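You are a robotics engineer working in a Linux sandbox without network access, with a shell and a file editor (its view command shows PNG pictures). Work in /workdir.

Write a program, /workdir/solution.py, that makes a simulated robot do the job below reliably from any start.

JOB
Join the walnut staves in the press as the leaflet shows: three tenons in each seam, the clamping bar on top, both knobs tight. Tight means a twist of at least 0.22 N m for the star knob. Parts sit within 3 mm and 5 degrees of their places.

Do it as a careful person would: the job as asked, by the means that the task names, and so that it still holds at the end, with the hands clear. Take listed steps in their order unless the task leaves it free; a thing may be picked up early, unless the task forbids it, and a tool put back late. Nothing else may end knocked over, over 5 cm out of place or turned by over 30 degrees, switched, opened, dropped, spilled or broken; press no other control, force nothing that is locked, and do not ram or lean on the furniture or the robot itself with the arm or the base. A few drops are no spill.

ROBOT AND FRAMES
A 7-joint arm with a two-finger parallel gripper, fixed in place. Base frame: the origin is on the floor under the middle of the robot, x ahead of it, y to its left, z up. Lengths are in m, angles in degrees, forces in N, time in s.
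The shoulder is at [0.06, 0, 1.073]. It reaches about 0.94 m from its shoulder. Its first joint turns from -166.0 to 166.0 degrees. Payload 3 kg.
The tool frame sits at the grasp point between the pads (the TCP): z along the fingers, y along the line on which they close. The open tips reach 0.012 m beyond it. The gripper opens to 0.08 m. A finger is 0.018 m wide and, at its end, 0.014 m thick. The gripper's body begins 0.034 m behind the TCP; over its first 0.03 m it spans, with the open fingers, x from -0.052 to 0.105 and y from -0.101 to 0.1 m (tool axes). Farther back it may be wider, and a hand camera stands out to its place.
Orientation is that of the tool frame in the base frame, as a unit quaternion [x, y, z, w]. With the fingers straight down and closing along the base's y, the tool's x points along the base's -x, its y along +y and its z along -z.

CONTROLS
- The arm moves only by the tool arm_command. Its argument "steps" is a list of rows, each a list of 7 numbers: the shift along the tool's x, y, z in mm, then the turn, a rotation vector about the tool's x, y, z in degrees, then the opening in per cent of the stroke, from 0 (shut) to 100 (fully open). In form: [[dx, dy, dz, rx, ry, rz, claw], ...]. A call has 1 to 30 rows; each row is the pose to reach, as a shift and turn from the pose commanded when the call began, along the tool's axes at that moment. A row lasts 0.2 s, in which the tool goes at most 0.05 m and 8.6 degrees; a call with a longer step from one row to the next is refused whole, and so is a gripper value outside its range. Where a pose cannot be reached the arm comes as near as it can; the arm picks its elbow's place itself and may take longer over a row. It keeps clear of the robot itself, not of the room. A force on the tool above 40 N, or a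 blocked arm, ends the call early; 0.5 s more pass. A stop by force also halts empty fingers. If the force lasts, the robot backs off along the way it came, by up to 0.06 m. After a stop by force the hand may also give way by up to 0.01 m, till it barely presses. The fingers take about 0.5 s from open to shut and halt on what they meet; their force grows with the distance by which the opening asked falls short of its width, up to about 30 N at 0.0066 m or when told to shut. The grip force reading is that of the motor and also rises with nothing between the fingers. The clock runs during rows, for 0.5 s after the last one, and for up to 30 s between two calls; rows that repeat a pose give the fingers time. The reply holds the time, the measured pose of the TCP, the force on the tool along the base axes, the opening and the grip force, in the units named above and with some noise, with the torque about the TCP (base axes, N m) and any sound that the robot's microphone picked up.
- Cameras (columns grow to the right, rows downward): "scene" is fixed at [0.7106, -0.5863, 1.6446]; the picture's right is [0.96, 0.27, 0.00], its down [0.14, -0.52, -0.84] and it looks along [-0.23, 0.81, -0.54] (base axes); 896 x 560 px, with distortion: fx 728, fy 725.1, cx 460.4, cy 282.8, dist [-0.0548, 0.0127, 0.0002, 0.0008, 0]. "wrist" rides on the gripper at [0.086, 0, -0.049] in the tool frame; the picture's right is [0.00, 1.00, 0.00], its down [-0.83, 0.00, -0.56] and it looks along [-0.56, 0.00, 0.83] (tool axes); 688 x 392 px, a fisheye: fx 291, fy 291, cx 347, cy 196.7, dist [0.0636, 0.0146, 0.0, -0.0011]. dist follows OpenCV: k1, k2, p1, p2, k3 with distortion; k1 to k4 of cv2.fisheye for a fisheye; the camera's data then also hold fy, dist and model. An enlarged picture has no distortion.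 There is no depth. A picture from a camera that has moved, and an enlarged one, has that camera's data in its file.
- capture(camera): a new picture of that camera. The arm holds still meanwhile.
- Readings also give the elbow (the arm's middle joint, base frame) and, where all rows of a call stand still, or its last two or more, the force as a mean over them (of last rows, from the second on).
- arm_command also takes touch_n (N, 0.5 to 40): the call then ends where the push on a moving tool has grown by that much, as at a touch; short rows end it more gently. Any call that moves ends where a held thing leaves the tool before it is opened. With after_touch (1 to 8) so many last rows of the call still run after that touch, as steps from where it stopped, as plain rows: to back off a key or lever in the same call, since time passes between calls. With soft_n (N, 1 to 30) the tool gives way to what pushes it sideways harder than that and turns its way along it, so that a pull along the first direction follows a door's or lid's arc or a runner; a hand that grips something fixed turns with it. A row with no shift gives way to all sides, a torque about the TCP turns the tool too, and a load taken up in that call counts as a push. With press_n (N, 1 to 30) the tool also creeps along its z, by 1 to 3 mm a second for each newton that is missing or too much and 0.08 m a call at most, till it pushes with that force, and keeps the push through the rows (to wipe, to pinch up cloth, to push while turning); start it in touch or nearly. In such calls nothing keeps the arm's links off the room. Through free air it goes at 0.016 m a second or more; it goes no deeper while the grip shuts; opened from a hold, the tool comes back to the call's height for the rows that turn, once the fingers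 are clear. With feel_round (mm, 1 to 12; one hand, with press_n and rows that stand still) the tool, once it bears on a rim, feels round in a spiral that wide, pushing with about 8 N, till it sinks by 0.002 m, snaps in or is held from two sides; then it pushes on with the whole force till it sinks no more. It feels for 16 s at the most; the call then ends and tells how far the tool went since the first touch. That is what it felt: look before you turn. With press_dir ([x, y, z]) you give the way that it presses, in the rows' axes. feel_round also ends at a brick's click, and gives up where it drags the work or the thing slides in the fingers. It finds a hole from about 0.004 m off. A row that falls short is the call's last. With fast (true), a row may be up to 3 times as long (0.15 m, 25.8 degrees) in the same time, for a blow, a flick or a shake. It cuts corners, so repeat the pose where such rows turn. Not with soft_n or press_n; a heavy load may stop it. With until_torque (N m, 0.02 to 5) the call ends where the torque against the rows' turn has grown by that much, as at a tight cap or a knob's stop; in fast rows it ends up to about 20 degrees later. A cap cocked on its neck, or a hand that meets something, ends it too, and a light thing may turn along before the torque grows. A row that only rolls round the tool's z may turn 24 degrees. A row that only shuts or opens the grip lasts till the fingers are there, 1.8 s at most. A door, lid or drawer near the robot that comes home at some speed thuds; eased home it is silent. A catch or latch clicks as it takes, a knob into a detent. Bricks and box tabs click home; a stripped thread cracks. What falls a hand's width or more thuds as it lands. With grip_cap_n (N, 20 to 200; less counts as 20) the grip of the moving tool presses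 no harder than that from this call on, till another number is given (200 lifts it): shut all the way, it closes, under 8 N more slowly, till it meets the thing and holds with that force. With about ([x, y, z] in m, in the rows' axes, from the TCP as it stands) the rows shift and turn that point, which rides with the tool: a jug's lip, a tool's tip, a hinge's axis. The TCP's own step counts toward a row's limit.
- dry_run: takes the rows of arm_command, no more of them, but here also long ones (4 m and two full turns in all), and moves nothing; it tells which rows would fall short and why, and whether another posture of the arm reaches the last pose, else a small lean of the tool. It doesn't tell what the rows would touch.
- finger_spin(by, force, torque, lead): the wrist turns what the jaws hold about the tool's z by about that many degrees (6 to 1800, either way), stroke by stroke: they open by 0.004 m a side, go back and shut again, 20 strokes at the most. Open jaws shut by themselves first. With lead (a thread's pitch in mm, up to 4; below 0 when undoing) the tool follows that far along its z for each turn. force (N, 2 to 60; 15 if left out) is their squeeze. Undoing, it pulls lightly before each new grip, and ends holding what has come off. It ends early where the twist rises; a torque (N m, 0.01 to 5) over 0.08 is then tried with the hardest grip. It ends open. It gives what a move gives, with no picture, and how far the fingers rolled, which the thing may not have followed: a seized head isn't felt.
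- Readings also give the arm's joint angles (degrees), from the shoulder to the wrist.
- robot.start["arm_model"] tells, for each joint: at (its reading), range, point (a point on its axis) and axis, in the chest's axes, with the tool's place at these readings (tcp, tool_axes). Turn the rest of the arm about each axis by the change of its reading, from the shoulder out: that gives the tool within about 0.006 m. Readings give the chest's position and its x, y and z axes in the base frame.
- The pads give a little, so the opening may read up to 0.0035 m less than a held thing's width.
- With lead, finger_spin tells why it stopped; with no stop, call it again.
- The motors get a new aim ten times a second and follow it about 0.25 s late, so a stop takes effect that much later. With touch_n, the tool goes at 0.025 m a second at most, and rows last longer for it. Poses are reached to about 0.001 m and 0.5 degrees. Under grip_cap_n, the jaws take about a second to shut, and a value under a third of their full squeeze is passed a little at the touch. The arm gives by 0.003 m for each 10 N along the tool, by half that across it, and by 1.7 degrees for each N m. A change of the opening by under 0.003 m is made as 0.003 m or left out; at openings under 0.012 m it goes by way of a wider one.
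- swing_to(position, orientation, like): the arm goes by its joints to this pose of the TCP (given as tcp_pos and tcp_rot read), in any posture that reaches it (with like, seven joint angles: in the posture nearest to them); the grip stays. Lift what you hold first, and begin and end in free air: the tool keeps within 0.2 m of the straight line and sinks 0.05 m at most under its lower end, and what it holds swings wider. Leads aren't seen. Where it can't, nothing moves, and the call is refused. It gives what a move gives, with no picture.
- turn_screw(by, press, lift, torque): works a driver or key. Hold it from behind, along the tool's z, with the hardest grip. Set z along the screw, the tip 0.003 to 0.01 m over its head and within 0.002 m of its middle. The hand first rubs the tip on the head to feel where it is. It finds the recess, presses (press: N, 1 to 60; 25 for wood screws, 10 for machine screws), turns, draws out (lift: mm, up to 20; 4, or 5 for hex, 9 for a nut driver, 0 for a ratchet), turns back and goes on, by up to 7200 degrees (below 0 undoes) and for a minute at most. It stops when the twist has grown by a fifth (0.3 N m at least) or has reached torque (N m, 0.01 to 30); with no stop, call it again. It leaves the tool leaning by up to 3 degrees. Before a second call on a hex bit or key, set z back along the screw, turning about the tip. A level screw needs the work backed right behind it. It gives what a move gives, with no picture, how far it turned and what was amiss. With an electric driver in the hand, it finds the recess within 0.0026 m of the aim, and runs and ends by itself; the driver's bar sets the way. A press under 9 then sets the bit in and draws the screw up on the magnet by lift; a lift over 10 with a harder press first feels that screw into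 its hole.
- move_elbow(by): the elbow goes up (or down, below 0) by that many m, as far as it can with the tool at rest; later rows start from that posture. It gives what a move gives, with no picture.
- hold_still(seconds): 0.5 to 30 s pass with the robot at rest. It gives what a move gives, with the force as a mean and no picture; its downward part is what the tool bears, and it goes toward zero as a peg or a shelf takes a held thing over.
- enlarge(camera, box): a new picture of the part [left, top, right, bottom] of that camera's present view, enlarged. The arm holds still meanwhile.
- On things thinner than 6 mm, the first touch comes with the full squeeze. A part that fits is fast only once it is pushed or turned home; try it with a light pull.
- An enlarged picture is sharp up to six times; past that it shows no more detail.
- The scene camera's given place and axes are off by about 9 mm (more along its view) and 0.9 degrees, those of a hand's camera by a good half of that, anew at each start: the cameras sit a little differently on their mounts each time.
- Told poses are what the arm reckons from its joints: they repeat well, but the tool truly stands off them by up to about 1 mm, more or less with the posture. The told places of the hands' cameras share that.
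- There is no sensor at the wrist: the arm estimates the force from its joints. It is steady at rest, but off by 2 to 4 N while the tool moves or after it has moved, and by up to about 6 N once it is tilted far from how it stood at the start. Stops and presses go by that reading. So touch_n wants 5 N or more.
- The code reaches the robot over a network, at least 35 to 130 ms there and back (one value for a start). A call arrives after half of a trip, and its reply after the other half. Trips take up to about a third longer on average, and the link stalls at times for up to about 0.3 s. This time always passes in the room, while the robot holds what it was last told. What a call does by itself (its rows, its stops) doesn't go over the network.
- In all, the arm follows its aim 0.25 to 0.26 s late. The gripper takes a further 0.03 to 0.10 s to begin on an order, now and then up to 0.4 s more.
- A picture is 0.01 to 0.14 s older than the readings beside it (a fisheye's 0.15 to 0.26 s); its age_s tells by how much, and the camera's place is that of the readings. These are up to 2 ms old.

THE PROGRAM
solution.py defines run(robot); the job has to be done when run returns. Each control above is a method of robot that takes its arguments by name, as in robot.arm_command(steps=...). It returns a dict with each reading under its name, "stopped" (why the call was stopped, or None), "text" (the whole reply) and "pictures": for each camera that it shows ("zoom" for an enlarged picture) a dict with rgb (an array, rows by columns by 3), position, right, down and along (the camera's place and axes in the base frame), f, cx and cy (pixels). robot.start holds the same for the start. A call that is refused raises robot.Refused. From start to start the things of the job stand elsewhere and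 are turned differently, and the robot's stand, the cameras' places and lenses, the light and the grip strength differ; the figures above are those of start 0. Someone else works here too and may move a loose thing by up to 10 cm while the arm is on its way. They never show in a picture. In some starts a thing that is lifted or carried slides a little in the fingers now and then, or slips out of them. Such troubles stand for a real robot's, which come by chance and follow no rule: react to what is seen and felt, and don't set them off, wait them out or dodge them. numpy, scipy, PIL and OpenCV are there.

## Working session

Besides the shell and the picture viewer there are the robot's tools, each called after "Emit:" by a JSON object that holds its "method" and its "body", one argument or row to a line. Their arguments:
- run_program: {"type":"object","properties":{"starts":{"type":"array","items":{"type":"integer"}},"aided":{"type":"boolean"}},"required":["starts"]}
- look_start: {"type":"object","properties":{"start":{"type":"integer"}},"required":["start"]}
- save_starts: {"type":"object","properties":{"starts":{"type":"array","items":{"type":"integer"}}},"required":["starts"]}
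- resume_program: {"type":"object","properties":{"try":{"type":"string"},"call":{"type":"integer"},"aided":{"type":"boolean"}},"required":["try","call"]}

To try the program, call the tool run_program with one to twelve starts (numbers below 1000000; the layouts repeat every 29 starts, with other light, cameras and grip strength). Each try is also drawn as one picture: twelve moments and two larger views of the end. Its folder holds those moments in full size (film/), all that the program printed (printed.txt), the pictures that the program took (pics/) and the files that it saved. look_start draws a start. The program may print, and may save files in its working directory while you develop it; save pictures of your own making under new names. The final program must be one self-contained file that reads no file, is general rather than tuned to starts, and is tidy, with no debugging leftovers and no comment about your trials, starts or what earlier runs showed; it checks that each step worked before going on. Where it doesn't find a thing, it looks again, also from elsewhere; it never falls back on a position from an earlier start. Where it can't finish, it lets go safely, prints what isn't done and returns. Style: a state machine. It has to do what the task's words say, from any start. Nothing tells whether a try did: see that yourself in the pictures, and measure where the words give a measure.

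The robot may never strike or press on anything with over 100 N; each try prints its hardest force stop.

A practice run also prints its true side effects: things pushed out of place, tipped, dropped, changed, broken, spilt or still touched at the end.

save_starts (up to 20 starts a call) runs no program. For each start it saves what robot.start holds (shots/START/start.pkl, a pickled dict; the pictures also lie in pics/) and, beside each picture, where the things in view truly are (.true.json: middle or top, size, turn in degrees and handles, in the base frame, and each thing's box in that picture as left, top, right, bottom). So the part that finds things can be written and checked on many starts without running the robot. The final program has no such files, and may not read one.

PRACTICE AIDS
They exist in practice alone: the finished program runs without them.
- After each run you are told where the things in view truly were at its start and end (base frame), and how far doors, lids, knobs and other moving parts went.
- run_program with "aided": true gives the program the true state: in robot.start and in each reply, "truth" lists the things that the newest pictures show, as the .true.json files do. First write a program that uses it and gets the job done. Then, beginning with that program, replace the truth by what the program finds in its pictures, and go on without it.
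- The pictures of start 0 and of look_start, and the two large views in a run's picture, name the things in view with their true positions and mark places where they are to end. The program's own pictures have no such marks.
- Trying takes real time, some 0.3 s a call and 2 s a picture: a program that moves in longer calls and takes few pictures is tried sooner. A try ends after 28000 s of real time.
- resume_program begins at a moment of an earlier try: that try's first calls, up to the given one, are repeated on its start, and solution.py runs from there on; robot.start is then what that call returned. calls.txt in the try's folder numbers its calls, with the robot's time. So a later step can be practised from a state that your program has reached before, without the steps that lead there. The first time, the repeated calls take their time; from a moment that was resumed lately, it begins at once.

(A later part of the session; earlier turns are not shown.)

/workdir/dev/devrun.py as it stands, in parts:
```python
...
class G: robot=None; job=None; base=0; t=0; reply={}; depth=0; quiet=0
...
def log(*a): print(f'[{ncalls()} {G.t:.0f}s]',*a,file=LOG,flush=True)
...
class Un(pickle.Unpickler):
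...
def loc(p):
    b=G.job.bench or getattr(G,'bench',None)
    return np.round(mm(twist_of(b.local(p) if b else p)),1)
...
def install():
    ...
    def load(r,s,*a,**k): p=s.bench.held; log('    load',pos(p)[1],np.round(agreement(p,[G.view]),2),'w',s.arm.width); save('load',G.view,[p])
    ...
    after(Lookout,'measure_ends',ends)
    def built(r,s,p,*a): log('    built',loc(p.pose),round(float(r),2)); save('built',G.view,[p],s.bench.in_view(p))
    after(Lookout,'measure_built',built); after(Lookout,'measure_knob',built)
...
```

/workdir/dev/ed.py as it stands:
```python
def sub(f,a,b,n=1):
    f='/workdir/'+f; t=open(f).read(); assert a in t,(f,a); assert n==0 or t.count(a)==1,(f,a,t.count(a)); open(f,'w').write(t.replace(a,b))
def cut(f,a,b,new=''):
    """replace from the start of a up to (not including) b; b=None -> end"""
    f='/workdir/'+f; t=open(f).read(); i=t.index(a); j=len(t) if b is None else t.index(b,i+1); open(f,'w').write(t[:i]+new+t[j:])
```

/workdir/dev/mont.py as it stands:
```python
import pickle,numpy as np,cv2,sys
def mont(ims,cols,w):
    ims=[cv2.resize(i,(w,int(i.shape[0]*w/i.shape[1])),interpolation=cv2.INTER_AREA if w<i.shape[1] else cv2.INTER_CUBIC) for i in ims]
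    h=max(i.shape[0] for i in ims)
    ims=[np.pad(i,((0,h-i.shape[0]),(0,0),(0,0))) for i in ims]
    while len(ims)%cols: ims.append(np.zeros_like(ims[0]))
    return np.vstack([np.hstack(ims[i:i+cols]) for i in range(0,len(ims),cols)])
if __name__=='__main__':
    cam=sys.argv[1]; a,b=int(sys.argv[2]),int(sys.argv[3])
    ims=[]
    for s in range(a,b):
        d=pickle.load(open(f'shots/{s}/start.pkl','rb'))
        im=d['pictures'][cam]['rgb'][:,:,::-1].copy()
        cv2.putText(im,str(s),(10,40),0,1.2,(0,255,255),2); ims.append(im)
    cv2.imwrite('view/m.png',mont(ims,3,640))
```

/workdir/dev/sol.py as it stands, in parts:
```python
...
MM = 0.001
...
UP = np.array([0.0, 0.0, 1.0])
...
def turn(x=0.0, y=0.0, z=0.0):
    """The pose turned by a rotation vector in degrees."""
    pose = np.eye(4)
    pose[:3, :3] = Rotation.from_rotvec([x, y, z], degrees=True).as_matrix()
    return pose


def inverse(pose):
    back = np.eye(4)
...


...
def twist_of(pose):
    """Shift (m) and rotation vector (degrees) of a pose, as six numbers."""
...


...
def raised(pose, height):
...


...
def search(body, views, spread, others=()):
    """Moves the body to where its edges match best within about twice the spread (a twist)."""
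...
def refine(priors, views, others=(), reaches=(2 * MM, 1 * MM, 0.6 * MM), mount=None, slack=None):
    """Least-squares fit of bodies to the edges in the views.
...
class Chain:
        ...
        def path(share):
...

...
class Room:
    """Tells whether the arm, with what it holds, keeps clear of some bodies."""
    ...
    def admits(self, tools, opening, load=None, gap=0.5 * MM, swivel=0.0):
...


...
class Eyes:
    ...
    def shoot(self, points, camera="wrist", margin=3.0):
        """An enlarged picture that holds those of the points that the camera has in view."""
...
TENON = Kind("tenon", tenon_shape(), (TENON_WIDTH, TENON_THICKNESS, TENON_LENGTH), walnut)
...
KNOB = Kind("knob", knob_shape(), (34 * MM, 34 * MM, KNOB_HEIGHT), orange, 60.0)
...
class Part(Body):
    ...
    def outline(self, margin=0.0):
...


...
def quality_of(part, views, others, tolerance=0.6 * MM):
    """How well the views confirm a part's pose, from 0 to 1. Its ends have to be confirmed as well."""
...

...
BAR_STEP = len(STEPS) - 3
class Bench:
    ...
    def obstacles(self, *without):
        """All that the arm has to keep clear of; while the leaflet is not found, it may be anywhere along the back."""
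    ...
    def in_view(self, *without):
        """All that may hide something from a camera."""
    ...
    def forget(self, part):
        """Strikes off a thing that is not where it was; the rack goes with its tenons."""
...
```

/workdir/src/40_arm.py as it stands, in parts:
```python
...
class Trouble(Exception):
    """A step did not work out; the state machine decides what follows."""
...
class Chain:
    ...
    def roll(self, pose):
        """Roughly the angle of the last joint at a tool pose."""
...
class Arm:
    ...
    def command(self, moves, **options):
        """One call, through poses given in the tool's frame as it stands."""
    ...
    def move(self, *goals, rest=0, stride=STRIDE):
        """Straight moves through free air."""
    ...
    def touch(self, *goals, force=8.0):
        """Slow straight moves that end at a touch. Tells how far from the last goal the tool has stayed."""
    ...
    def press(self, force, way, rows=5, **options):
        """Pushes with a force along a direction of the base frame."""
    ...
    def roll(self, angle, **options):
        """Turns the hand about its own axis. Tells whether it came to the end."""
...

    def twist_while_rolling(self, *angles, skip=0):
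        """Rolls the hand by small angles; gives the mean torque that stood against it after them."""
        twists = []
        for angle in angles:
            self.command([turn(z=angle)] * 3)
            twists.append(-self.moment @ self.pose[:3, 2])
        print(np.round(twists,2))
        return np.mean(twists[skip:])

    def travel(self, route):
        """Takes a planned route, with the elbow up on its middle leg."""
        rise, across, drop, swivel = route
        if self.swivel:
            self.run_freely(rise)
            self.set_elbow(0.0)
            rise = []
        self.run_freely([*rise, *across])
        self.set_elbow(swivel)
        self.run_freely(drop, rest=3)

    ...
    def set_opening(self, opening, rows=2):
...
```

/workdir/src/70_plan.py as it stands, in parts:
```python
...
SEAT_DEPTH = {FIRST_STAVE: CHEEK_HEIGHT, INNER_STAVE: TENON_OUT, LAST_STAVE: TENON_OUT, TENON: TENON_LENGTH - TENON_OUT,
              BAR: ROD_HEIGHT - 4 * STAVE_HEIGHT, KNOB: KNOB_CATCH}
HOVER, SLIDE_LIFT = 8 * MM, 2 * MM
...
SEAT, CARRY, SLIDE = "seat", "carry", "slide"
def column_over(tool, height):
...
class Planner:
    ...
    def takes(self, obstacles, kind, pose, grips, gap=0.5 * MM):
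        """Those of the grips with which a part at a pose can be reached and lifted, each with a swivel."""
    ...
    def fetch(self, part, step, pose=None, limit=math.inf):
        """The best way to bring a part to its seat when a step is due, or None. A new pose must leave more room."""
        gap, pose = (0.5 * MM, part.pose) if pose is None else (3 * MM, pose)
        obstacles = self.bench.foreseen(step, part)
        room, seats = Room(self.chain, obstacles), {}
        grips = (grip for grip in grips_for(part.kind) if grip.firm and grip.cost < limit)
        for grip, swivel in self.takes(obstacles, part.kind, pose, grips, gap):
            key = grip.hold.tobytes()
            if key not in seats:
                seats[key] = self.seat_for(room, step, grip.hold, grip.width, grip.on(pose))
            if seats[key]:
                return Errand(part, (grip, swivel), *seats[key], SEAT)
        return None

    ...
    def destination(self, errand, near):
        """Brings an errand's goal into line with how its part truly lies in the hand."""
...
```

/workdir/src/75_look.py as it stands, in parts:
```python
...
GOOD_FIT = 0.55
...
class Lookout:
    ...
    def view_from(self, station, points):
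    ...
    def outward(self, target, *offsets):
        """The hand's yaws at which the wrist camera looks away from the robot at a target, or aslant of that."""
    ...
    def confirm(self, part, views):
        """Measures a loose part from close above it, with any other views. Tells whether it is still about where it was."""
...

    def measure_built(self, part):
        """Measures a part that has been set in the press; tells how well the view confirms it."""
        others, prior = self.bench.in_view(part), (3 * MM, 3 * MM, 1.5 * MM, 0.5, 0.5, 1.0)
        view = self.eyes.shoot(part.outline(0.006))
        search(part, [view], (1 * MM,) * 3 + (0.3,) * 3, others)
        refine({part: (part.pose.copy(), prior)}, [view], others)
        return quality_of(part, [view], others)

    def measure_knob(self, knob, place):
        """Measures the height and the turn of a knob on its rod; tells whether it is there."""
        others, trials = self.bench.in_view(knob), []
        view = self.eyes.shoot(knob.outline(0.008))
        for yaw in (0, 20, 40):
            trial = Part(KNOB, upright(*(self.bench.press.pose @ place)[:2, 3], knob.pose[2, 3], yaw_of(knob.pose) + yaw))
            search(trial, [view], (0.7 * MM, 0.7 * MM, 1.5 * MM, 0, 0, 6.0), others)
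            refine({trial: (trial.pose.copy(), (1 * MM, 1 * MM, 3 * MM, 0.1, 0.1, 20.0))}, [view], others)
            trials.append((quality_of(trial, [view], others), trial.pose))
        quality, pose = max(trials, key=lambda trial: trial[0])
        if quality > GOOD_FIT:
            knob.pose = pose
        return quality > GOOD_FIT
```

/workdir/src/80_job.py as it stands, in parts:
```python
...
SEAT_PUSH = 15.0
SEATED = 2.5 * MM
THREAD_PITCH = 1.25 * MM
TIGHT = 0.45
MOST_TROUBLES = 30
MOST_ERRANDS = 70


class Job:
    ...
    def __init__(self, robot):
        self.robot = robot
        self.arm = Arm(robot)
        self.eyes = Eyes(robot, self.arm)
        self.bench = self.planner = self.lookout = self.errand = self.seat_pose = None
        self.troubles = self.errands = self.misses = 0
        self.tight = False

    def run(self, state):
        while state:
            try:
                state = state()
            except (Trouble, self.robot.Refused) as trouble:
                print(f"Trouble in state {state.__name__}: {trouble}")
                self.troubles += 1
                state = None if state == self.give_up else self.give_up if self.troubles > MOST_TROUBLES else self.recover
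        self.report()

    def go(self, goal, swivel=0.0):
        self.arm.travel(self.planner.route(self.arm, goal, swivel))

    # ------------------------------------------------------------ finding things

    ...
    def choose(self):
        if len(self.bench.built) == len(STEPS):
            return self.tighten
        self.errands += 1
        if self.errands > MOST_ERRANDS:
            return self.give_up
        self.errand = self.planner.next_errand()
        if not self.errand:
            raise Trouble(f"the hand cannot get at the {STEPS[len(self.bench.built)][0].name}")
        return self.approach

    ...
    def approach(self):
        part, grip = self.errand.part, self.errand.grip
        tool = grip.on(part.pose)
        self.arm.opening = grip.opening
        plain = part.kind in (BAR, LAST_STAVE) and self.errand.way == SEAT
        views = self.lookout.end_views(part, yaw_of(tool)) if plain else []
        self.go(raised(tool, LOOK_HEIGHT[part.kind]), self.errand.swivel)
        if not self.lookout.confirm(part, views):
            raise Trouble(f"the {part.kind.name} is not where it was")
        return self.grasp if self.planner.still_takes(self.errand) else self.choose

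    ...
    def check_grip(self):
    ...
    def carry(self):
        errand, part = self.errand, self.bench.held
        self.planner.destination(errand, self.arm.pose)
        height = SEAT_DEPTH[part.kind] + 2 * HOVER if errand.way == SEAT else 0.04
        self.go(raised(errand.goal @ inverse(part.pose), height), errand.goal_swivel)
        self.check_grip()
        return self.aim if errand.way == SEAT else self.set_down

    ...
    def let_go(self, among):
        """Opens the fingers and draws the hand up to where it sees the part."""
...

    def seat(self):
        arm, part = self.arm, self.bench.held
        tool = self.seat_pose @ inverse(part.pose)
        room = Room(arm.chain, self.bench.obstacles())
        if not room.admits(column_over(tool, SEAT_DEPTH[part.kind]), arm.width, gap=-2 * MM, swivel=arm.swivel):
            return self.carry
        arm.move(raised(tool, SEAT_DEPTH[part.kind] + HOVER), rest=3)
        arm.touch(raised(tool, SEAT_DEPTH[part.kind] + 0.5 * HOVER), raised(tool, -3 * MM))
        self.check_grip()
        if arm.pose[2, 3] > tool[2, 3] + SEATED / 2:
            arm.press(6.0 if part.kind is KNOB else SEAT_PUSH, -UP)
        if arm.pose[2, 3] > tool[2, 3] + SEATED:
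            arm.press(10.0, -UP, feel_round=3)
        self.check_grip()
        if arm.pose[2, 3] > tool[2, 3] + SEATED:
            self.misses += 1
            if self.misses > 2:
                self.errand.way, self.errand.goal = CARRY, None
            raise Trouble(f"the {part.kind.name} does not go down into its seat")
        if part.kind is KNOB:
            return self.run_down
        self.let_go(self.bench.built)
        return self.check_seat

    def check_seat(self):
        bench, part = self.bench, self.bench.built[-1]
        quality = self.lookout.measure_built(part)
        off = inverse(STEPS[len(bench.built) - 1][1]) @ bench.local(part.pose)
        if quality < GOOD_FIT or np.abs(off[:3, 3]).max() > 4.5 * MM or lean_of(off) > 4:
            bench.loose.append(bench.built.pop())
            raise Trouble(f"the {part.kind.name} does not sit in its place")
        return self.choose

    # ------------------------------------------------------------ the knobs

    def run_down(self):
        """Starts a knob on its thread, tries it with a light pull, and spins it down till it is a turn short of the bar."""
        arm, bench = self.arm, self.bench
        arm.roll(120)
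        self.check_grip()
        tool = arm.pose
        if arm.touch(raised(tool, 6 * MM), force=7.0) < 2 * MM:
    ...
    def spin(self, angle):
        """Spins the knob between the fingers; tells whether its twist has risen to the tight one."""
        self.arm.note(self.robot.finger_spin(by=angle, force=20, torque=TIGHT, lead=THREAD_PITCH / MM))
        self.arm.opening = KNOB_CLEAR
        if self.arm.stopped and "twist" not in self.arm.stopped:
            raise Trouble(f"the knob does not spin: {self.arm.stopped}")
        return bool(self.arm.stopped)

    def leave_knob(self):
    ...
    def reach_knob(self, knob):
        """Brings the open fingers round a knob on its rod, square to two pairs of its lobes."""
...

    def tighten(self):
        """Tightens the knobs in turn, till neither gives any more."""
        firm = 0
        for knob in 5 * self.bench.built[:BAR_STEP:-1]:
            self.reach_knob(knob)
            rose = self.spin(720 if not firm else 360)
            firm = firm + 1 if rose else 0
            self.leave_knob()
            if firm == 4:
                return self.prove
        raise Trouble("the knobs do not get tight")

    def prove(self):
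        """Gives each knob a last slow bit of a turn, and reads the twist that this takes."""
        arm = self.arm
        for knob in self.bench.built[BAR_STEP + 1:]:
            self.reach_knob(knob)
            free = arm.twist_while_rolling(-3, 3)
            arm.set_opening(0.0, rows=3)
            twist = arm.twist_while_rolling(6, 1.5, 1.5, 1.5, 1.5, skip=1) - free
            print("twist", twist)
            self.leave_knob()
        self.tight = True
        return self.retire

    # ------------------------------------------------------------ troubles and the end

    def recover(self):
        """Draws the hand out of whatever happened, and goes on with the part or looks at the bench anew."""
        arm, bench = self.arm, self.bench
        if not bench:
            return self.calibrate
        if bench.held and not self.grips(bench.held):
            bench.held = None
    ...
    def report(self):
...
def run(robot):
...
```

```bash
cd /workdir/runs/017_start28; python3 - <<'P'
import os,glob
fs=sorted(glob.glob('pics/*.png'),key=lambda f:int(os.path.basename(f).split('_')[0]))
for f in fs[130:-14]:
    os.remove(f)
    j=f[:-4]+'.json'
    if os.path.exists(j): os.remove(j)
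P
du -sh .; cd /workdir; dev/lg 017_start3 0 130 'stock|errand|TROUBLE|ticks'; dev/lg 017_start3 130 400 'errand|TROUBLE'; python3 - <<'P'
import pickle
for s in ('017_start13','017_start0'):
    st,calls=pickle.load(open(f'/workdir/runs/{s}/rec.pkl','rb'))
    for i,(n,kw,c) in enumerate(calls):
        if n=='finger_spin': print(s,i+1,round(kw['by']),c['fingers rolled'],c['strokes'],c['stopped'],c.get('heard'),c['time_s'],c['width'],c['tcp_pos'][2],c['force'])
    print(max(c['grasp_force'] for n,kw,c in calls if isinstance(c,dict) and 'grasp_force' in c))
P
```

```text
159M	.
[43 60s] stock stave with mortises [287.4 7 37.1 -0.2 0 97.9] 0.94
[43 60s] stock stave with mortises [-254.4 -77 36.9 0.2 0.2 88.9] 0.91
[43 60s] stock last outer stave [-348.3 -70.9 36.8 0.1 0.1 87.7] 0.92
[43 60s] stock stave with mortises [-451.3 -62.6 37 0.2 0.2 91.2] 0.92
[43 60s] stock bar [-17.8 -122.3 4 0 0.2 1.3] 0.77
[43 60s] stock knob [17.6 -187.5 5.2 0 0 5] 0.52
[43 60s] stock knob [-175.5 92.1 5.1 0 0 8.5] 0.56
[43 60s] stock rack [414.7 -38.1 6.9 -0.1 -0.1 176.3] 0.98
[46 72s] ticks [0.77 0.71 0.69]
[50 81s] ticks [0.01 0.01 0]
[53 86s] ticks [0.94 0.77 0.76]
[59 97s] errand carry bar at [-17.8 -122.3 4 0 0.2 1.3] o0 d7 p0 l0 open46 sw0/0 cost0.0 -> [-27.8 -139.6 4.1 0 0 1.3]
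[73 130s] errand seat first outer stave at [-255.2 -77.6 37.3 0.2 0.3 88.8] o0 d16 p0 l0 open38 sw0/0 cost0.0 -> [0 0 56 0 0 0]
[92 170s] errand seat tenon at [459.3 7.3 35 -0.1 -0.1 177.1] o0 d4 p0 l0 open22 sw0/0 cost0.0 -> [-100 0 75.2 0 0 0]
[113 213s] errand seat tenon at [454.8 -38.6 34.9 -0.1 -0.1 176.8] o0 d4 p0 l0 open22 sw0/0 cost0.0 -> [0 0 75.2 0 0 180]
[132 254s] errand seat tenon at [451.9 -86.5 34.9 -0.1 -0.1 176.4] o0 d4 p0 l0 open22 sw0/0 cost0.0 -> [100 0 75.2 0 0 180]
[141 274s] TROUBLE carry the arm was stopped: stopped in row 3: the held thing left the tool; the commanded pose is now the measured one
[166 312s] errand seat tenon at [453.2 -88.4 34.8 -0.2 -0.1 176.3] o0 d4 p0 l0 open22 sw0/0 cost0.0 -> [100 0 75.2 0 0 180]
[182 343s] errand seat inner stave at [287.5 7 37 -0.1 0.1 97.9] o-36 d16 p0 l0 open38 sw0/0 cost1.0 -> [0 0 112 0 0 180]
[200 380s] errand seat tenon at [417 10.7 34.8 -0.2 -0.1 176.7] o0 d4 p0 l0 open22 sw0/0 cost0.0 -> [-100 0 131.2 0 0 0]
[221 423s] errand seat tenon at [413.1 -37.1 34.8 -0.2 -0.1 176.5] o0 d4 p0 l0 open22 sw0/0 cost0.0 -> [0 0 131.2 0 0 180]
[240 461s] errand seat tenon at [409.9 -84.9 34.7 -0.2 -0.1 176.1] o0 d4 p0 l0 open22 sw0/0 cost0.0 -> [100 0 131.2 0 0 180]
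[257 494s] errand seat inner stave at [-450.9 -62.6 37.3 0.3 0.3 91.2] o-54 d16 p0 l0 open38 sw0/0 cost1.5 -> [0 0 168 0 0 0]
[278 538s] errand seat tenon at [374.7 12.6 34.7 -0.2 -0.1 175.5] o0 d4 p0 l0 open22 sw0/0 cost0.0 -> [-100 0 187.2 0 0 0]
[298 580s] errand seat tenon at [371.4 -34.5 34.7 -0.2 -0.1 176.1] o0 d4 p0 l0 open22 sw0/0 cost0.0 -> [0 0 187.2 0 0 180]
[316 617s] errand seat tenon at [368.1 -82.2 34.7 -0.2 -0.1 176.1] o0 d4 p0 l0 open22 sw0/0 cost0.0 -> [100 0 187.2 0 0 180]
[331 648s] errand seat last outer stave at [-347.9 -71.2 37.2 0.1 0.2 87.7] o0 d16 p0 l0 open38 sw0/0 cost0.0 -> [0 0 224 0 0 0]
[357 698s] errand seat bar at [-29 -139.7 4.1 0.1 0.2 1.3] o0 d7 p0 l0 open46 sw0/0 cost0.0 -> [0 0 246 0 0 0]
[379 741s] errand seat knob at [100.6 -208.4 4.8 0 0 5.2] o0 d4 p0 l0 open51 sw0/0 cost0.0 -> [-174 0 276 0 0 90]
017_start13 335 768 768.0 6 None None 684.6 0.0561 1.0269 [-0.3, -0.1, 0.6]
017_start13 336 768 768.0 5 None None 738.4 0.0569 1.024 [0.5, 0.8, 0.3]
017_start13 359 768 768.0 6 None None 828.3 0.0569 1.0282 [-0.1, -0.8, 1.3]
017_start13 360 768 768.0 5 None None 880.8 0.0569 1.0249 [-1.7, 0.2, 1.4]
017_start13 368 720 555.0 6 the twist at the wrist rose to the torque asked for None 943.5 0.0569 1.023 [-1.0, -0.2, 1.3]
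017_start13 375 360 360.0 4 None None 983.7 0.0569 1.0244 [-0.4, -1.1, 1.0]
017_start13 382 720 1.0 2 the twist at the wrist rose to the torque asked for None 1007.3 0.0567 1.0225 [0.1, -1.5, 1.0]
017_start13 389 360 157.0 4 the twist at the wrist rose to the torque asked for None 1058.1 0.0569 1.0233 [-1.2, 0.1, 0.9]
017_start13 396 360 1.0 2 the twist at the wrist rose to the torque asked for None 1083.8 0.0569 1.0226 [-0.2, -0.5, 1.6]
017_start13 405 360 1.0 2 the twist at the wrist rose to the torque asked for None 1109.6 0.0569 1.0231 [-0.3, -1.2, 0.7]
42.0
017_start0 379 768 768.0 6 None None 813.1 0.0574 1.0263 [-0.5, 0.4, -0.4]
017_start0 380 768 768.0 6 None None 866.6 0.0574 1.0229 [0.2, -0.1, 0.0]
017_start0 402 768 768.0 6 None None 955.6 0.0564 1.0272 [0.8, 0.5, -1.8]
017_start0 403 768 768.0 6 None None 1007.0 0.0574 1.0239 [-1.0, 1.2, -0.4]
017_start0 412 720 549.0 6 the twist at the wrist rose to the torque asked for None 1070.0 0.0564 1.0226 [-0.6, 0.0, 0.2]
017_start0 421 360 360.0 4 None None 1112.8 0.057 1.0231 [-0.3, 1.0, 1.1]
017_start0 428 720 144.0 5 the grip shut on nothing None 1164.6 0.0 1.021 [1.2, 0.0, 0.7]
017_start0 453 720 60.0 4 the twist at the wrist rose to the torque asked for None 1233.7 0.0566 1.0224 [0.5, -0.9, 0.1]
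017_start0 460 360 246.0 7 the twist at the wrist rose to the torque asked for None 1294.5 0.0564 1.0222 [0.1, 0.3, 0.1]
017_start0 469 360 60.0 4 the twist at the wrist rose to the torque asked for None 1333.1 0.0573 1.0232 [0.8, 0.1, 0.1]
017_start0 476 360 2.0 2 the twist at the wrist rose to the torque asked for None 1357.5 0.0569 1.0233 [0.7, -0.1, 1.4]
31.0
```

```bash
cd /workdir; dev/lg 017_start0 229 266 | cut -c1-170; python3 - <<'P'
import pickle,sys
sys.path.insert(0,'dev')
from dbg import *
st,calls=pickle.load(open(f'/workdir/runs/017_start28/rec.pkl','rb'))
for i in range(161,172):
    n,kw,c=calls[i]
    print(i+1,n,{k:(v if k!='steps' else (len(v),np.round(v[-1],1))) for k,v in kw.items()},c.get('tcp_pos'),c.get('joint angles'),c.get('force'))
print(calls[166][2]['text'])
pickle.dump((st,calls[:300]),open(f'/workdir/runs/017_start28/rec.pkl','wb'))
import glob
ims=[cv2.imread(f) for f in ['runs/017_start28/ov/165_load.jpg','runs/017_start28/ov/172_built.jpg']]
cv2.imwrite('view/a.png',np.hstack(ims))
P
```

```text
[229 469s] built [-1.3 0.5 167.4 0.3 0 0.1] 1.0
[229 469s] choose
[229 469s] errand seat tenon at [326.2 103.7 34.7 0 -0.1 2] o0 d4 p0 l3 open23 sw50/0 cost1.5 -> [-100 0 187.2 0 0 0]
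[229 469s] approach
[236 482s] confirm True [325.6 104 34.7 0 -0.1 2] 0.99
[236 482s] grasp
[237 487s] touch [0 -0.5 0.2 0.2 -0.3 -0.1] F [-0.6, 0.3, 0.0] w 0.0229
[238 488s] lift
[240 490s] load [-0.56 0.13 -0.44 -0.48 -0.19 0.28] [1 62] w 0.0074
[240 490s] carry
[247 504s] aim
[248 504s] load [1.98 0.5 -0.35 -0.27 -0.69 0.64] [0.75 61] w 0.0072
[248 504s] seat
[250 507s] stop: stopped in row 7: the force on the tool changed by as much as was asked; the commanded pose now lies on the row's line, as far along as the tool got hear
[250 507s] touch [-0.8 -0.4 -27.2 0.2 -0.4 -0.4] F [0.0, -0.4, 0.0] w 0.0072
[251 509s] press {} [0.3 1.4 23.8 0.3 0.4 0.4] F [0.0, -2.0, 14.5] w 0.0072
[252 514s] stop: stopped in row 5: it sank and bears again, or is held from two sides; the commanded pose is now the measured one heard: None F [1.3, -0.1, 0.4] w 0.0072 
[252 514s] press {'feel_round': 3} [3 0.1 3.3 0.7 -1.8 0] F [1.3, -0.1, 0.4] w 0.0072
[252 514s] TROUBLE seat the tenon does not go down into its seat
[252 514s] recover
[253 517s] touch [0.1 0.3 -0.3 0.1 0 0] F [1.0, 0.2, -0.4] w 0.0072
[253 517s] lift
[255 519s] load [-0.44 0.03 -3.47 0.04 1.52 0.06] [0.94 65] w 0.0072
[255 519s] carry
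[257 522s] aim
[258 522s] load [-0.61 0.01 -3.61 0.07 1.3 0.52] [0.97 65] w 0.0072
[258 522s] seat
[260 526s] touch [0.5 -0.3 -3.2 -0.2 0.1 0] F [-1.3, -0.7, 3.9] w 0.0072
[262 530s] check_seat
[263 530s] built [-99.9 0.8 187.5 -0.1 -0.1 -0.4] 0.99
[263 530s] choose
[263 530s] errand seat tenon at [367.2 105.7 34.7 0 -0.1 2.2] o0 d1 p0 l3 open23 sw0/0 cost2.0 -> [0 0 187.2 0 0 0]
[263 530s] approach
[266 538s] confirm True [367.8 106.3 34.7 0 -0.1 1.6] 0.99
[266 538s] choose
[266 538s] errand seat tenon at [367.8 106.3 34.7 0 -0.1 1.6] o0 d4 p-8 l-3 open23 sw0/0 cost2.6 -> [0 0 187.2 0 0 0]
[266 538s] approach
162 enlarge {'camera': 'wrist', 'box': [288, 220, 403, 380]} None None None
163 arm_command {'steps': (19, array([312.6, 101.7, -75.3,  -0.5,   0.1, -14.1,   0. ]))} [0.533, 0.4755, 0.8932] [47.5, 32.6, -2.6, 99.4, 1.9, 47.4, 89.3] [0.6, 0.8, -1.7]
164 arm_command {'steps': (5, array([ 1. , -1.1, 26.3,  0. , -0.1, -0. ,  0. ]))} [0.531, 0.4755, 0.8672] [47.5, 34.9, -2.5, 99.9, 2.0, 44.6, 89.4] [0.4, 0.5, -1.1]
165 enlarge {'camera': 'wrist', 'box': [284, 120, 404, 379]} None None None
166 arm_command {'steps': (4, array([-0.3, -0. ,  9.3, -0.1, -0.1, -0. ,  0. ]))} [0.531, 0.4755, 0.8579] [47.5, 35.8, -2.5, 99.9, 2.1, 43.7, 89.3] [1.8, 0.7, -2.9]
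167 arm_command {'steps': (13, array([-0.3, -0.3, 31.8, -0.1, -0.1, -0. ,  0. ])), 'touch_n': 8.0} [0.5326, 0.476, 0.8502] [47.4, 36.9, -2.4, 99.4, 2.1, 43.1, 89.2] [0.5, -1.6, 0.9]
168 arm_command {'steps': (5, array([0., 0., 0., 0., 0., 0., 0.])), 'press_n': 15.0, 'press_dir': [-0.0009278200029194336, -0.012613552970723682, 0.99992001551699]} [0.5319, 0.4754, 0.8352] [47.6, 38.2, -2.6, 99.7, 1.8, 41.4, 89.5] [-0.2, 0.0, 0.1]
169 arm_command {'steps': (5, array([0., 0., 0., 0., 0., 0., 0.])), 'press_n': 10.0, 'press_dir': [0.00799435316324837, -0.012001527685296831, 0.9998960214195877], 'feel_round': 3} [0.5302, 0.4725, 0.8295] [47.4, 38.0, -2.5, 101.5, 2.1, 38.7, 89.0] [1.4, 1.9, -0.5]
170 arm_command {'steps': (3, array([ 0. ,  0. ,  0. ,  0. ,  0. ,  0. , 26.8]))} [0.5302, 0.4725, 0.8295] [47.4, 38.0, -2.5, 101.5, 2.1, 38.7, 89.0] [0.6, 0.5, -1.0]
171 arm_command {'steps': (7, array([ -0.2,   1.9, -55. ,   0. ,   0. ,   0. ,  26.8]))} [0.53, 0.4717, 0.8839] [47.6, 32.2, -2.7, 102.0, 1.8, 44.0, 89.2] [0.4, 0.3, -1.0]
172 enlarge {'camera': 'wrist', 'box': [285, 150, 400, 272]} None None None
time_s: 342.4
tcp_pos: [0.5326, 0.476, 0.8502]
tcp_rot: [0.385, 0.923, 0.006, 0.002]
force: [0.5, -1.6, 0.9]
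moment: [-0.2, 0.06, 0.28]
width: 0.0074
grasp_force: 31.6
joint angles: [47.4, 36.9, -2.4, 99.4, 2.1, 43.1, 89.2]
elbow: [0.2359, 0.1859, 1.2762]
joints allow a turn about the tool's z of: [60.0, -330.0]
chest position: [-0.0, -0.0002, 1.0731]
chest axes: [[1.0, 0.0, 0.0001], [0.0, 1.0, 0.0001], [-0.0001, -0.0001, 1.0]]
stopped in row 8: the force on the tool changed by as much as was asked; the commanded pose now lies on the row's line, as far along as the tool got
```

View /workdir/view/a.png

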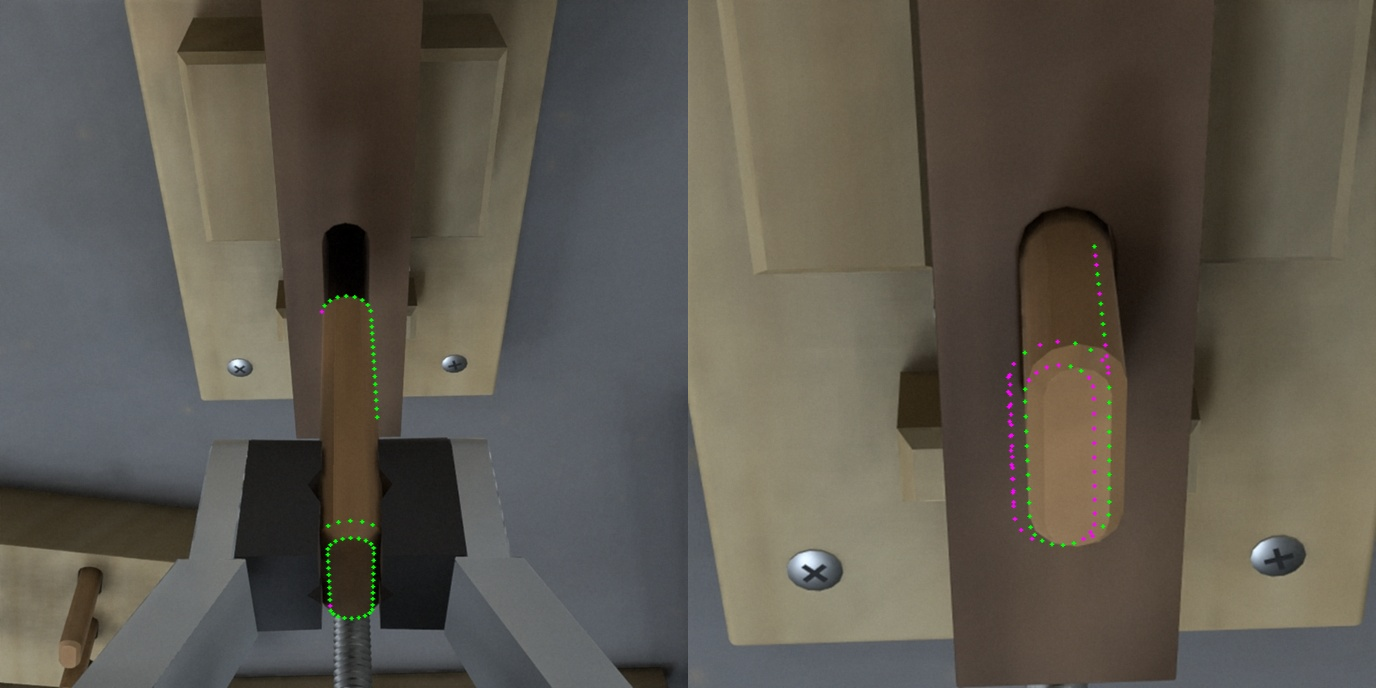

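```bash
cd /workdir; W=330 dev/lg 017_start3 132 168 | grep -v stock; python3 - <<'P'
import pickle,sys
sys.path.insert(0,'dev')
from dbg import *
st,calls=pickle.load(open(f'/workdir/runs/017_start3/rec.pkl','rb'))
for i in range(136,144):
    n,kw,c=calls[i]
    print(i+1,n,{k:(v if k!='steps' else (len(v),np.round(v[:4],0)[:,:3].tolist())) for k,v in kw.items()},c.get('time_s'),c.get('tcp_pos'),c.get('width'),c.get('heard'))
for s in ('017_start0','017_start13','017_start3','015_start17'):
    print(s)
    import re
    last=None
    for l in open(f'runs/{s}/log.txt'):
        if ' errand ' in l: name=l.split('errand')[1][:25]; last=None
        m=re.search(r'load \[([^\]]*)\]',l)
        if m:
            v=np.array(m.group(1).split(),float)
            if last is not None and (np.abs(v-last)[:3].max()>0.9 or np.abs(v-last)[3:].max()>1.2): print('  ',l[:12],name,last,v)
            last=v
P
```

```text
[132 254s] built [-0.9 -0.5 75.3 -0.2 0.3 -179.7] 1.0
[132 254s] choose
[132 254s] errand seat tenon at [451.9 -86.5 34.9 -0.1 -0.1 176.4] o0 d4 p0 l0 open22 sw0/0 cost0.0 -> [100 0 75.2 0 0 180]
[132 254s] approach
[136 266s] confirm True [452.1 -86.9 34.7 -0.1 -0.1 176.6] 0.98
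[136 266s] grasp
[137 270s] touch [-0.4 -0.3 -0.3 0 0.4 -0.1] F [1.4, 1.2, 0.1] w 0.0214
[138 271s] lift
[140 273s] load [-0.81 0.44 -1.97 -0.92 0.09 0.11] [0.98 59] w 0.0074
[140 273s] carry
[141 274s] stop: stopped in row 3: the held thing left the tool; the commanded pose is now the measured one heard: None F [0.7, -0.1, -1.6] w 0.0 at [452.3 -87.6 114.1]
[141 274s] TROUBLE carry the arm was stopped: stopped in row 3: the held thing left the tool; the commanded pose is now the measured one
[141 274s] recover
[143 278s] touch [0 0.1 0 0 0 0] F [1.2, 1.0, -4.2] w 0.0099
[143 278s] survey
[161 299s] leaflet [-359.7 156.9 -14.4 61.3 -0.1 -1]
[166 312s] rack [414.6 -37.8 6.8 -0.2 -0.1 176.4] [(0.92), (0.81), (0.86), (0.92), (0.79), (0.83), (0.85)]
[166 312s] choose
[166 312s] errand seat tenon at [453.2 -88.4 34.8 -0.2 -0.1 176.3] o0 d4 p0 l0 open22 sw0/0 cost0.0 -> [100 0 75.2 0 0 180]
[166 312s] approach
137 arm_command {'steps': (17, [[-0.0, -0.0, 2.0], [-0.0, -0.0, 5.0], [-1.0, -1.0, 10.0], [-1.0, -1.0, 13.0]]), 'touch_n': 8.0} 269.7 [0.6466, 0.1626, 0.7893] 0.0214 None
138 arm_command {'steps': (3, [[0.0, 0.0, 0.0], [0.0, 0.0, 0.0], [0.0, 0.0, 0.0]])} 271.1 [0.6467, 0.1626, 0.7894] 0.0074 None
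139 arm_command {'steps': (6, [[0.0, -0.0, -5.0], [0.0, -0.0, -15.0], [0.0, -0.0, -25.0], [0.0, -0.0, -30.0]])} 272.8 [0.6468, 0.1628, 0.819] 0.0074 None
140 enlarge {'camera': 'wrist', 'box': [289, 204, 404, 355]} None None None None
141 arm_command {'steps': (24, [[0.0, -0.0, -11.0], [0.0, -0.0, -37.0], [0.0, -0.0, -63.0], [0.0, -0.0, -74.0]])} 273.9 [0.6462, 0.1626, 0.8723] 0.0 None
142 arm_command {'steps': (2, [[0.0, 0.0, 0.0], [0.0, 0.0, 0.0]])} 274.8 [0.646, 0.1625, 0.8726] 0.0099 None
143 arm_command {'steps': (14, [[0.0, -0.0, -2.0], [0.0, -0.0, -5.0], [0.0, -0.0, -10.0], [0.0, -0.0, -15.0]]), 'touch_n': 15.0} 278.1 [0.6461, 0.1626, 0.9226] 0.0099 None
144 arm_command {'steps': (13, [[0.0, 0.0, 0.0], [3.0, -3.0, -8.0], [11.0, -9.0, -25.0], [21.0, -16.0, -49.0]])} 281.3 [0.5169, 0.1869, 1.1599] 0.0099 None
017_start0
   [100 201s]    seat tenon at [328.2   6 [-0.57  0.12 -1.41 -0.37  0.44 -0.15] [-0.42  0.04 -2.63 -0.03  0.52  0.4 ]
   [248 504s]    seat tenon at [326.2 103 [-0.56  0.13 -0.44 -0.48 -0.19  0.28] [ 1.98  0.5  -0.35 -0.27 -0.69  0.64]
   [255 519s]    seat tenon at [326.2 103 [ 1.98  0.5  -0.35 -0.27 -0.69  0.64] [-0.44  0.03 -3.47  0.04  1.52  0.06]
017_start13
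   [176 332s]    seat tenon at [ 360.2 -1 [-0.17 -0.14 -1.34  0.59 -0.26  0.3 ] [ 0.06 -0.1  -4.15  0.12 -0.19  0.49]
017_start3
   [293 572s]    seat tenon at [374.7  12 [-1.03  0.29 -1.74  0.83  0.03 -0.22] [-0.97  0.31 -4.36  0.3   0.07 -0.35]
   [311 609s]    seat tenon at [371.4 -34 [-0.59  0.37 -1.74  0.08 -0.28 -0.27] [-0.19  0.32 -4.23 -0.16 -0.21 -0.18]
   [392 766s]    seat knob at [ 100.6 -20 [-0.24  0.39 -0.31  0.13 -0.12 -0.  ] [-4.47 -0.1  -1.48  0.37 -1.93  2.38]
015_start17
```

```bash
cd /workdir; cat > /tmp/e.py <<'P'
from ed import *
# planner margins
sub('src/70_plan.py','''        """The best way to bring a part to its seat when a step is due, or None. A new pose must leave more room."""
        gap, pose = (0.5 * MM, part.pose) if pose is None else (3 * MM, pose)
''','''        """The best way to bring a part to its seat when a step is due, or None.

        A later step and a new pose have to leave more room.
        """
        gap = 0.5 * MM + 2 * MM * (step > len(self.bench.built)) + 2.5 * MM * (pose is not None)
        pose = part.pose if pose is None else pose
''')
sub('src/80_job.py','''TIGHT = 0.45
MOST_TROUBLES = 30
MOST_ERRANDS = 70
''','''SPIN_TWIST, ENOUGH_TWIST, AMPLE_TWIST = 0.3, 0.33, 0.45
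MOST_TROUBLES, MOST_STATES = 30, 500
''')
sub('src/80_job.py','self.troubles = self.errands = self.misses = 0','self.troubles = self.misses = 0')
cut('src/80_job.py','    def run(self, state):','    def go(','''    def run(self, state):
        for count in itertools.count():
            if count == MOST_STATES or self.troubles > MOST_TROUBLES:
                state = self.give_up
            try:
                state = state()
            except (Trouble, self.robot.Refused) as trouble:
                print(f"Trouble in state {state.__name__}: {trouble}")
                self.troubles += 1
                state = None if state == self.give_up else self.recover
            if state is None:
                return self.report()

''')
sub('src/80_job.py','''        self.errands += 1
        if self.errands > MOST_ERRANDS:
            return self.give_up
''','')
sub('src/80_job.py','''        if not self.lookout.confirm(part, views):
''','''        if not self.lookout.confirm(part, views):
            self.bench.forget(part)
''')
cut('src/80_job.py','    def seat(self):','    # ------------------------------------------------------------ the knobs','''    def seat(self):
        arm, part = self.arm, self.bench.held
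        tool, depth = self.seat_pose @ inverse(part.pose), SEAT_DEPTH[part.kind]
        self.misses += 1
        if not Room(arm.chain, self.bench.obstacles()).admits(column_over(tool, depth), arm.width, gap=-2 * MM, swivel=arm.swivel):
            return self.carry
        arm.move(raised(tool, depth + HOVER), rest=3)
        arm.touch(raised(tool, depth + 0.5 * HOVER), raised(tool, -3 * MM))
        self.check_grip()
        if arm.pose[2, 3] > tool[2, 3] + SEATED / 2:
            arm.press(6.0 if part.kind is KNOB else SEAT_PUSH, -UP, rows=12)
        if arm.pose[2, 3] > tool[2, 3] + SEATED:
            arm.press(10.0, -UP, feel_round=3)
        self.check_grip()
        if arm.pose[2, 3] > tool[2, 3] + (2 * SEATED if part.kind is TENON else SEATED):
            raise Trouble(f"the {part.kind.name} does not go down into its seat")
        if part.kind is KNOB:
            return self.run_down
        self.let_go(self.bench.built)
        return self.check_seat

    def check_seat(self):
        """Staves with mortises are known by what is measured here, the other parts by their seats."""
        bench, part = self.bench, self.bench.built[-1]
        if not self.lookout.measure_built(part, self.seat_pose):
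            bench.built.pop()
            raise Trouble(f"the {part.kind.name} does not sit in its place")
        if "mortise" not in part.shape.tag:
            part.pose = self.seat_pose
        return self.choose

''')
sub('src/80_job.py','''        self.planner.destination(errand, self.arm.pose)
''','''        if self.misses > 2:
            errand.way, errand.goal = CARRY, None
        self.planner.destination(errand, self.arm.pose)
''')
cut('src/75_look.py','    def measure_built','    def measure_knob','''    def measure_built(self, part, seat):
        """Measures a part that has been set in the press, from another side if need be; tells whether it is seated."""
        others, prior = self.bench.in_view(part), (3 * MM, 3 * MM, 1.5 * MM, 0.5, 0.5, 1.0)
        stations = self.stations(seat[:3, 3], (0.25, 0.35), self.outward(seat[:3, 3], 0, 45, -45), (22, 34, 44))
        part.pose = seat
        for station in itertools.chain([None], itertools.islice(stations, 1)):
            view = self.eyes.shoot(part.outline(0.006)) if station is None else self.view_from(station, part.outline(0.006))
            search(part, [view], (1 * MM,) * 3 + (0.3,) * 3, others)
            refine({part: (part.pose.copy(), prior)}, [view], others)
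            off = twist_of(inverse(seat) @ part.pose)
            if quality_of(part, [view], others) > GOOD_FIT and np.all(np.abs(off) < (6 * MM, 3 * MM, 4.5 * MM, 4, 4, 4)):
                return True
            part.pose = seat
        return False

''')
sub('src/80_job.py','torque=TIGHT','torque=SPIN_TWIST')
cut('src/80_job.py','    def tighten','    # ------------------------------------------------------------ troubles','''    def tighten(self):
        """Spins both knobs on, till their twist rises."""
        for knob in self.bench.built[:BAR_STEP:-1]:
            self.reach_knob(knob)
            rose = any(self.spin(1080) for _ in range(3))
            self.leave_knob()
            if not rose:
                raise Trouble("the knob does not get tight")
        return self.prove

    def prove(self):
        """Gives each knob a last slow bit of a turn, and reads the twist that this takes."""
        arm = self.arm
        for knob in self.bench.built[BAR_STEP + 1:]:
            self.reach_knob(knob)
            unloaded = np.mean([arm.twist_after(angle) for angle in (-2, -2, 2, 2)])
            arm.set_opening(0.0, rows=3)
            twists = []
            while len(twists) < 14 and not (len(twists) > 2 and np.median(twists[-3:]) > AMPLE_TWIST):
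                twists.append(arm.twist_after(2.0) - unloaded)
            print("twist", np.round(twists, 2))
            self.leave_knob()
            if np.median(sorted(twists)[-5:]) < ENOUGH_TWIST:
                return self.tighten
        self.tight = True
        return self.retire

''')
cut('src/40_arm.py','    def twist_while_rolling','    def travel','''    def twist_after(self, angle):
        """Rolls the hand by a small angle; gives the torque that then stands against a forward roll."""
        self.command([turn(z=angle)] * 3)
        return -self.moment @ self.pose[:3, 2]

''')
sub('dev/devrun.py',"log('    built',loc(p.pose),round(float(r),2))","log('    built',loc(p.pose),r,round(quality_of(p,[G.view],s.bench.in_view(p)),2))")
P
PYTHONPATH=dev python3 /tmp/e.py && ./build.sh; cat dev/t_plan.py; cat dev/both.sh
```

```text
from dbg import *
import time
L=pickle.load(open('dev/layouts.pkl','rb'))
def world(s,rng=None):
    P,T=L[s]; st=pickle.load(open(f'shots/{s}/start.pkl','rb')); ch=Chain(st)
    b=Bench(Body(press_shape(),P.copy()),ch.shoulder)
    if s==9: b.leaflet.pose=P@shift(0.06)@LEAFLET_NEAR
    ten=[t for t in T if 'tenon' in t['name']]; c=np.mean([t['centre'] for t in ten],0)
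    b.rack=Part(RACK,upright(*c[:2],TABLE+RACK_HEIGHT,ten[0]['yaw'])); b.loose=[Part(TENON,b.rack.pose@k) for k in rack_slots()]
    outer=[FIRST_STAVE,LAST_STAVE]
    for t in T:
        n=t['name']
        if 'tenon' in n: continue
        k=outer.pop(0) if 'outer' in n else INNER_STAVE if 'inner' in n else BAR if 'bar' in n else KNOB
        b.loose.append(Part(k,upright(*t['centre'][:2],TABLE+k.height,t['yaw'])))
    return ch,b
def describe(e,b):
    g=e.grip; tw=twist_of(inverse(turn(z=yaw_of(g.hold))@FINGERS_DOWN)@g.hold)
    d=f"{e.part.kind.name[:5]}"
    x=[f'o{g.hold[0,3]*1000:.0f}'*bool(g.hold[0,3]),f'p{tw[4]:.0f}'*bool(abs(tw[4])>1),f'l{twist_of(g.lean)[3]:.0f}'*bool(abs(twist_of(g.lean)[3])>1),f'd{-g.hold[2,3]*1000:.0f}'*bool(abs(-g.hold[2,3]-GRIP_DEPTHS[e.part.kind][0])>1e-6)]
    d+=''.join(x)+'k'*bool(abs(g.width-GRIP_WIDTH[e.part.kind])>1e-4)+f's{e.swivel:.0f}'*bool(e.swivel)+f'S{e.goal_swivel:.0f}'*bool(e.goal_swivel)
    if e.way!=SEAT:
        a,c=b.local(e.part.pose),b.local(e.goal); d='['+d+' '+e.way+f" {a[0,3]:.2f},{a[1,3]:.2f}>{c[0,3]:.2f},{c[1,3]:.2f},{yaw_of(c):.0f}]"
    return d
def simulate(ch,b,routes=True,hook=None):
    pl=Planner(ch,b); out=[]; tool=b.press.pose@shift(0,0,0.35)@FINGERS_DOWN; t0=time.time(); rows=0; sw=0
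    for n in range(30):
        if len(b.built)==len(STEPS): break
        if hook: hook(b,n)
        e=pl.next_errand()
        if not e: out.append('STUCK at '+STEPS[len(b.built)][0].name); break
        d=describe(e,b); part=e.part; k=part.kind
        try:
            if routes: r=pl.route(tool,raised(e.grip.on(part.pose),LOOK_HEIGHT[k]),(sw,e.swivel),e.grip.opening); rows+=sum(map(len,r))
            b.loose.remove(part); tool=raised(e.grip.on(part.pose),0.035); part.pose=inverse(e.grip.hold)
            goal=raised(e.goal@e.grip.hold,SEAT_DEPTH[k]+HOVER if e.way==SEAT else 0.03)
            if routes and e.way!=SLIDE:
                r=pl.route(tool,goal,(e.swivel,e.goal_swivel),e.grip.width,part); rows+=sum(map(len,r)); z=r[1][0][2,3]; y=min(b.local(p)[1,3] for p in r[1])
                if z-max(goal[2,3],0.9)>0.02: d+=f'^{z:.2f}'
        except Trouble as t:
            d+=' NOROUTE'+('-go' if part in b.loose else '-carry')+str(mm(twist_of(b.local(tool)))[:3].round())+f'{yaw_of(b.local(tool)):.0f}'+str(mm(twist_of(b.local(e.goal@e.grip.hold)))[:3].round())+f'{yaw_of(b.local(e.goal@e.grip.hold)):.0f}'
            part in b.loose and b.loose.remove(part); goal=raised(e.goal@e.grip.hold,0.05)
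        sw=e.goal_swivel; part.pose=e.goal; (b.built if e.way==SEAT else b.loose).append(part); tool=raised(e.goal@e.grip.hold,LOOK_HEIGHT[k])
        if d!='tenon': out.append(d)
    return ' '.join(out)+f' ({time.time()-t0:.0f}s, {rows} rows)'
if __name__=='__main__':
    for s in (map(int,sys.argv[1:]) if sys.argv[1:] else range(29)):
        print(s,simulate(*world(s)),flush=True)
#!/bin/bash
# both.sh script args... : splits args over two processes
s=$1; shift; a=(); b=(); i=0; for x in "$@"; do if (( i%2 )); then b+=($x); else a+=($x); fi; i=$((i+1)); done
export OMP_NUM_THREADS=1 OPENBLAS_NUM_THREADS=1
python3 $s "${a[@]}" > /tmp/p0.txt 2>&1 & python3 $s "${b[@]}" > /tmp/p1.txt 2>&1; wait; cat /tmp/p0.txt /tmp/p1.txt
```

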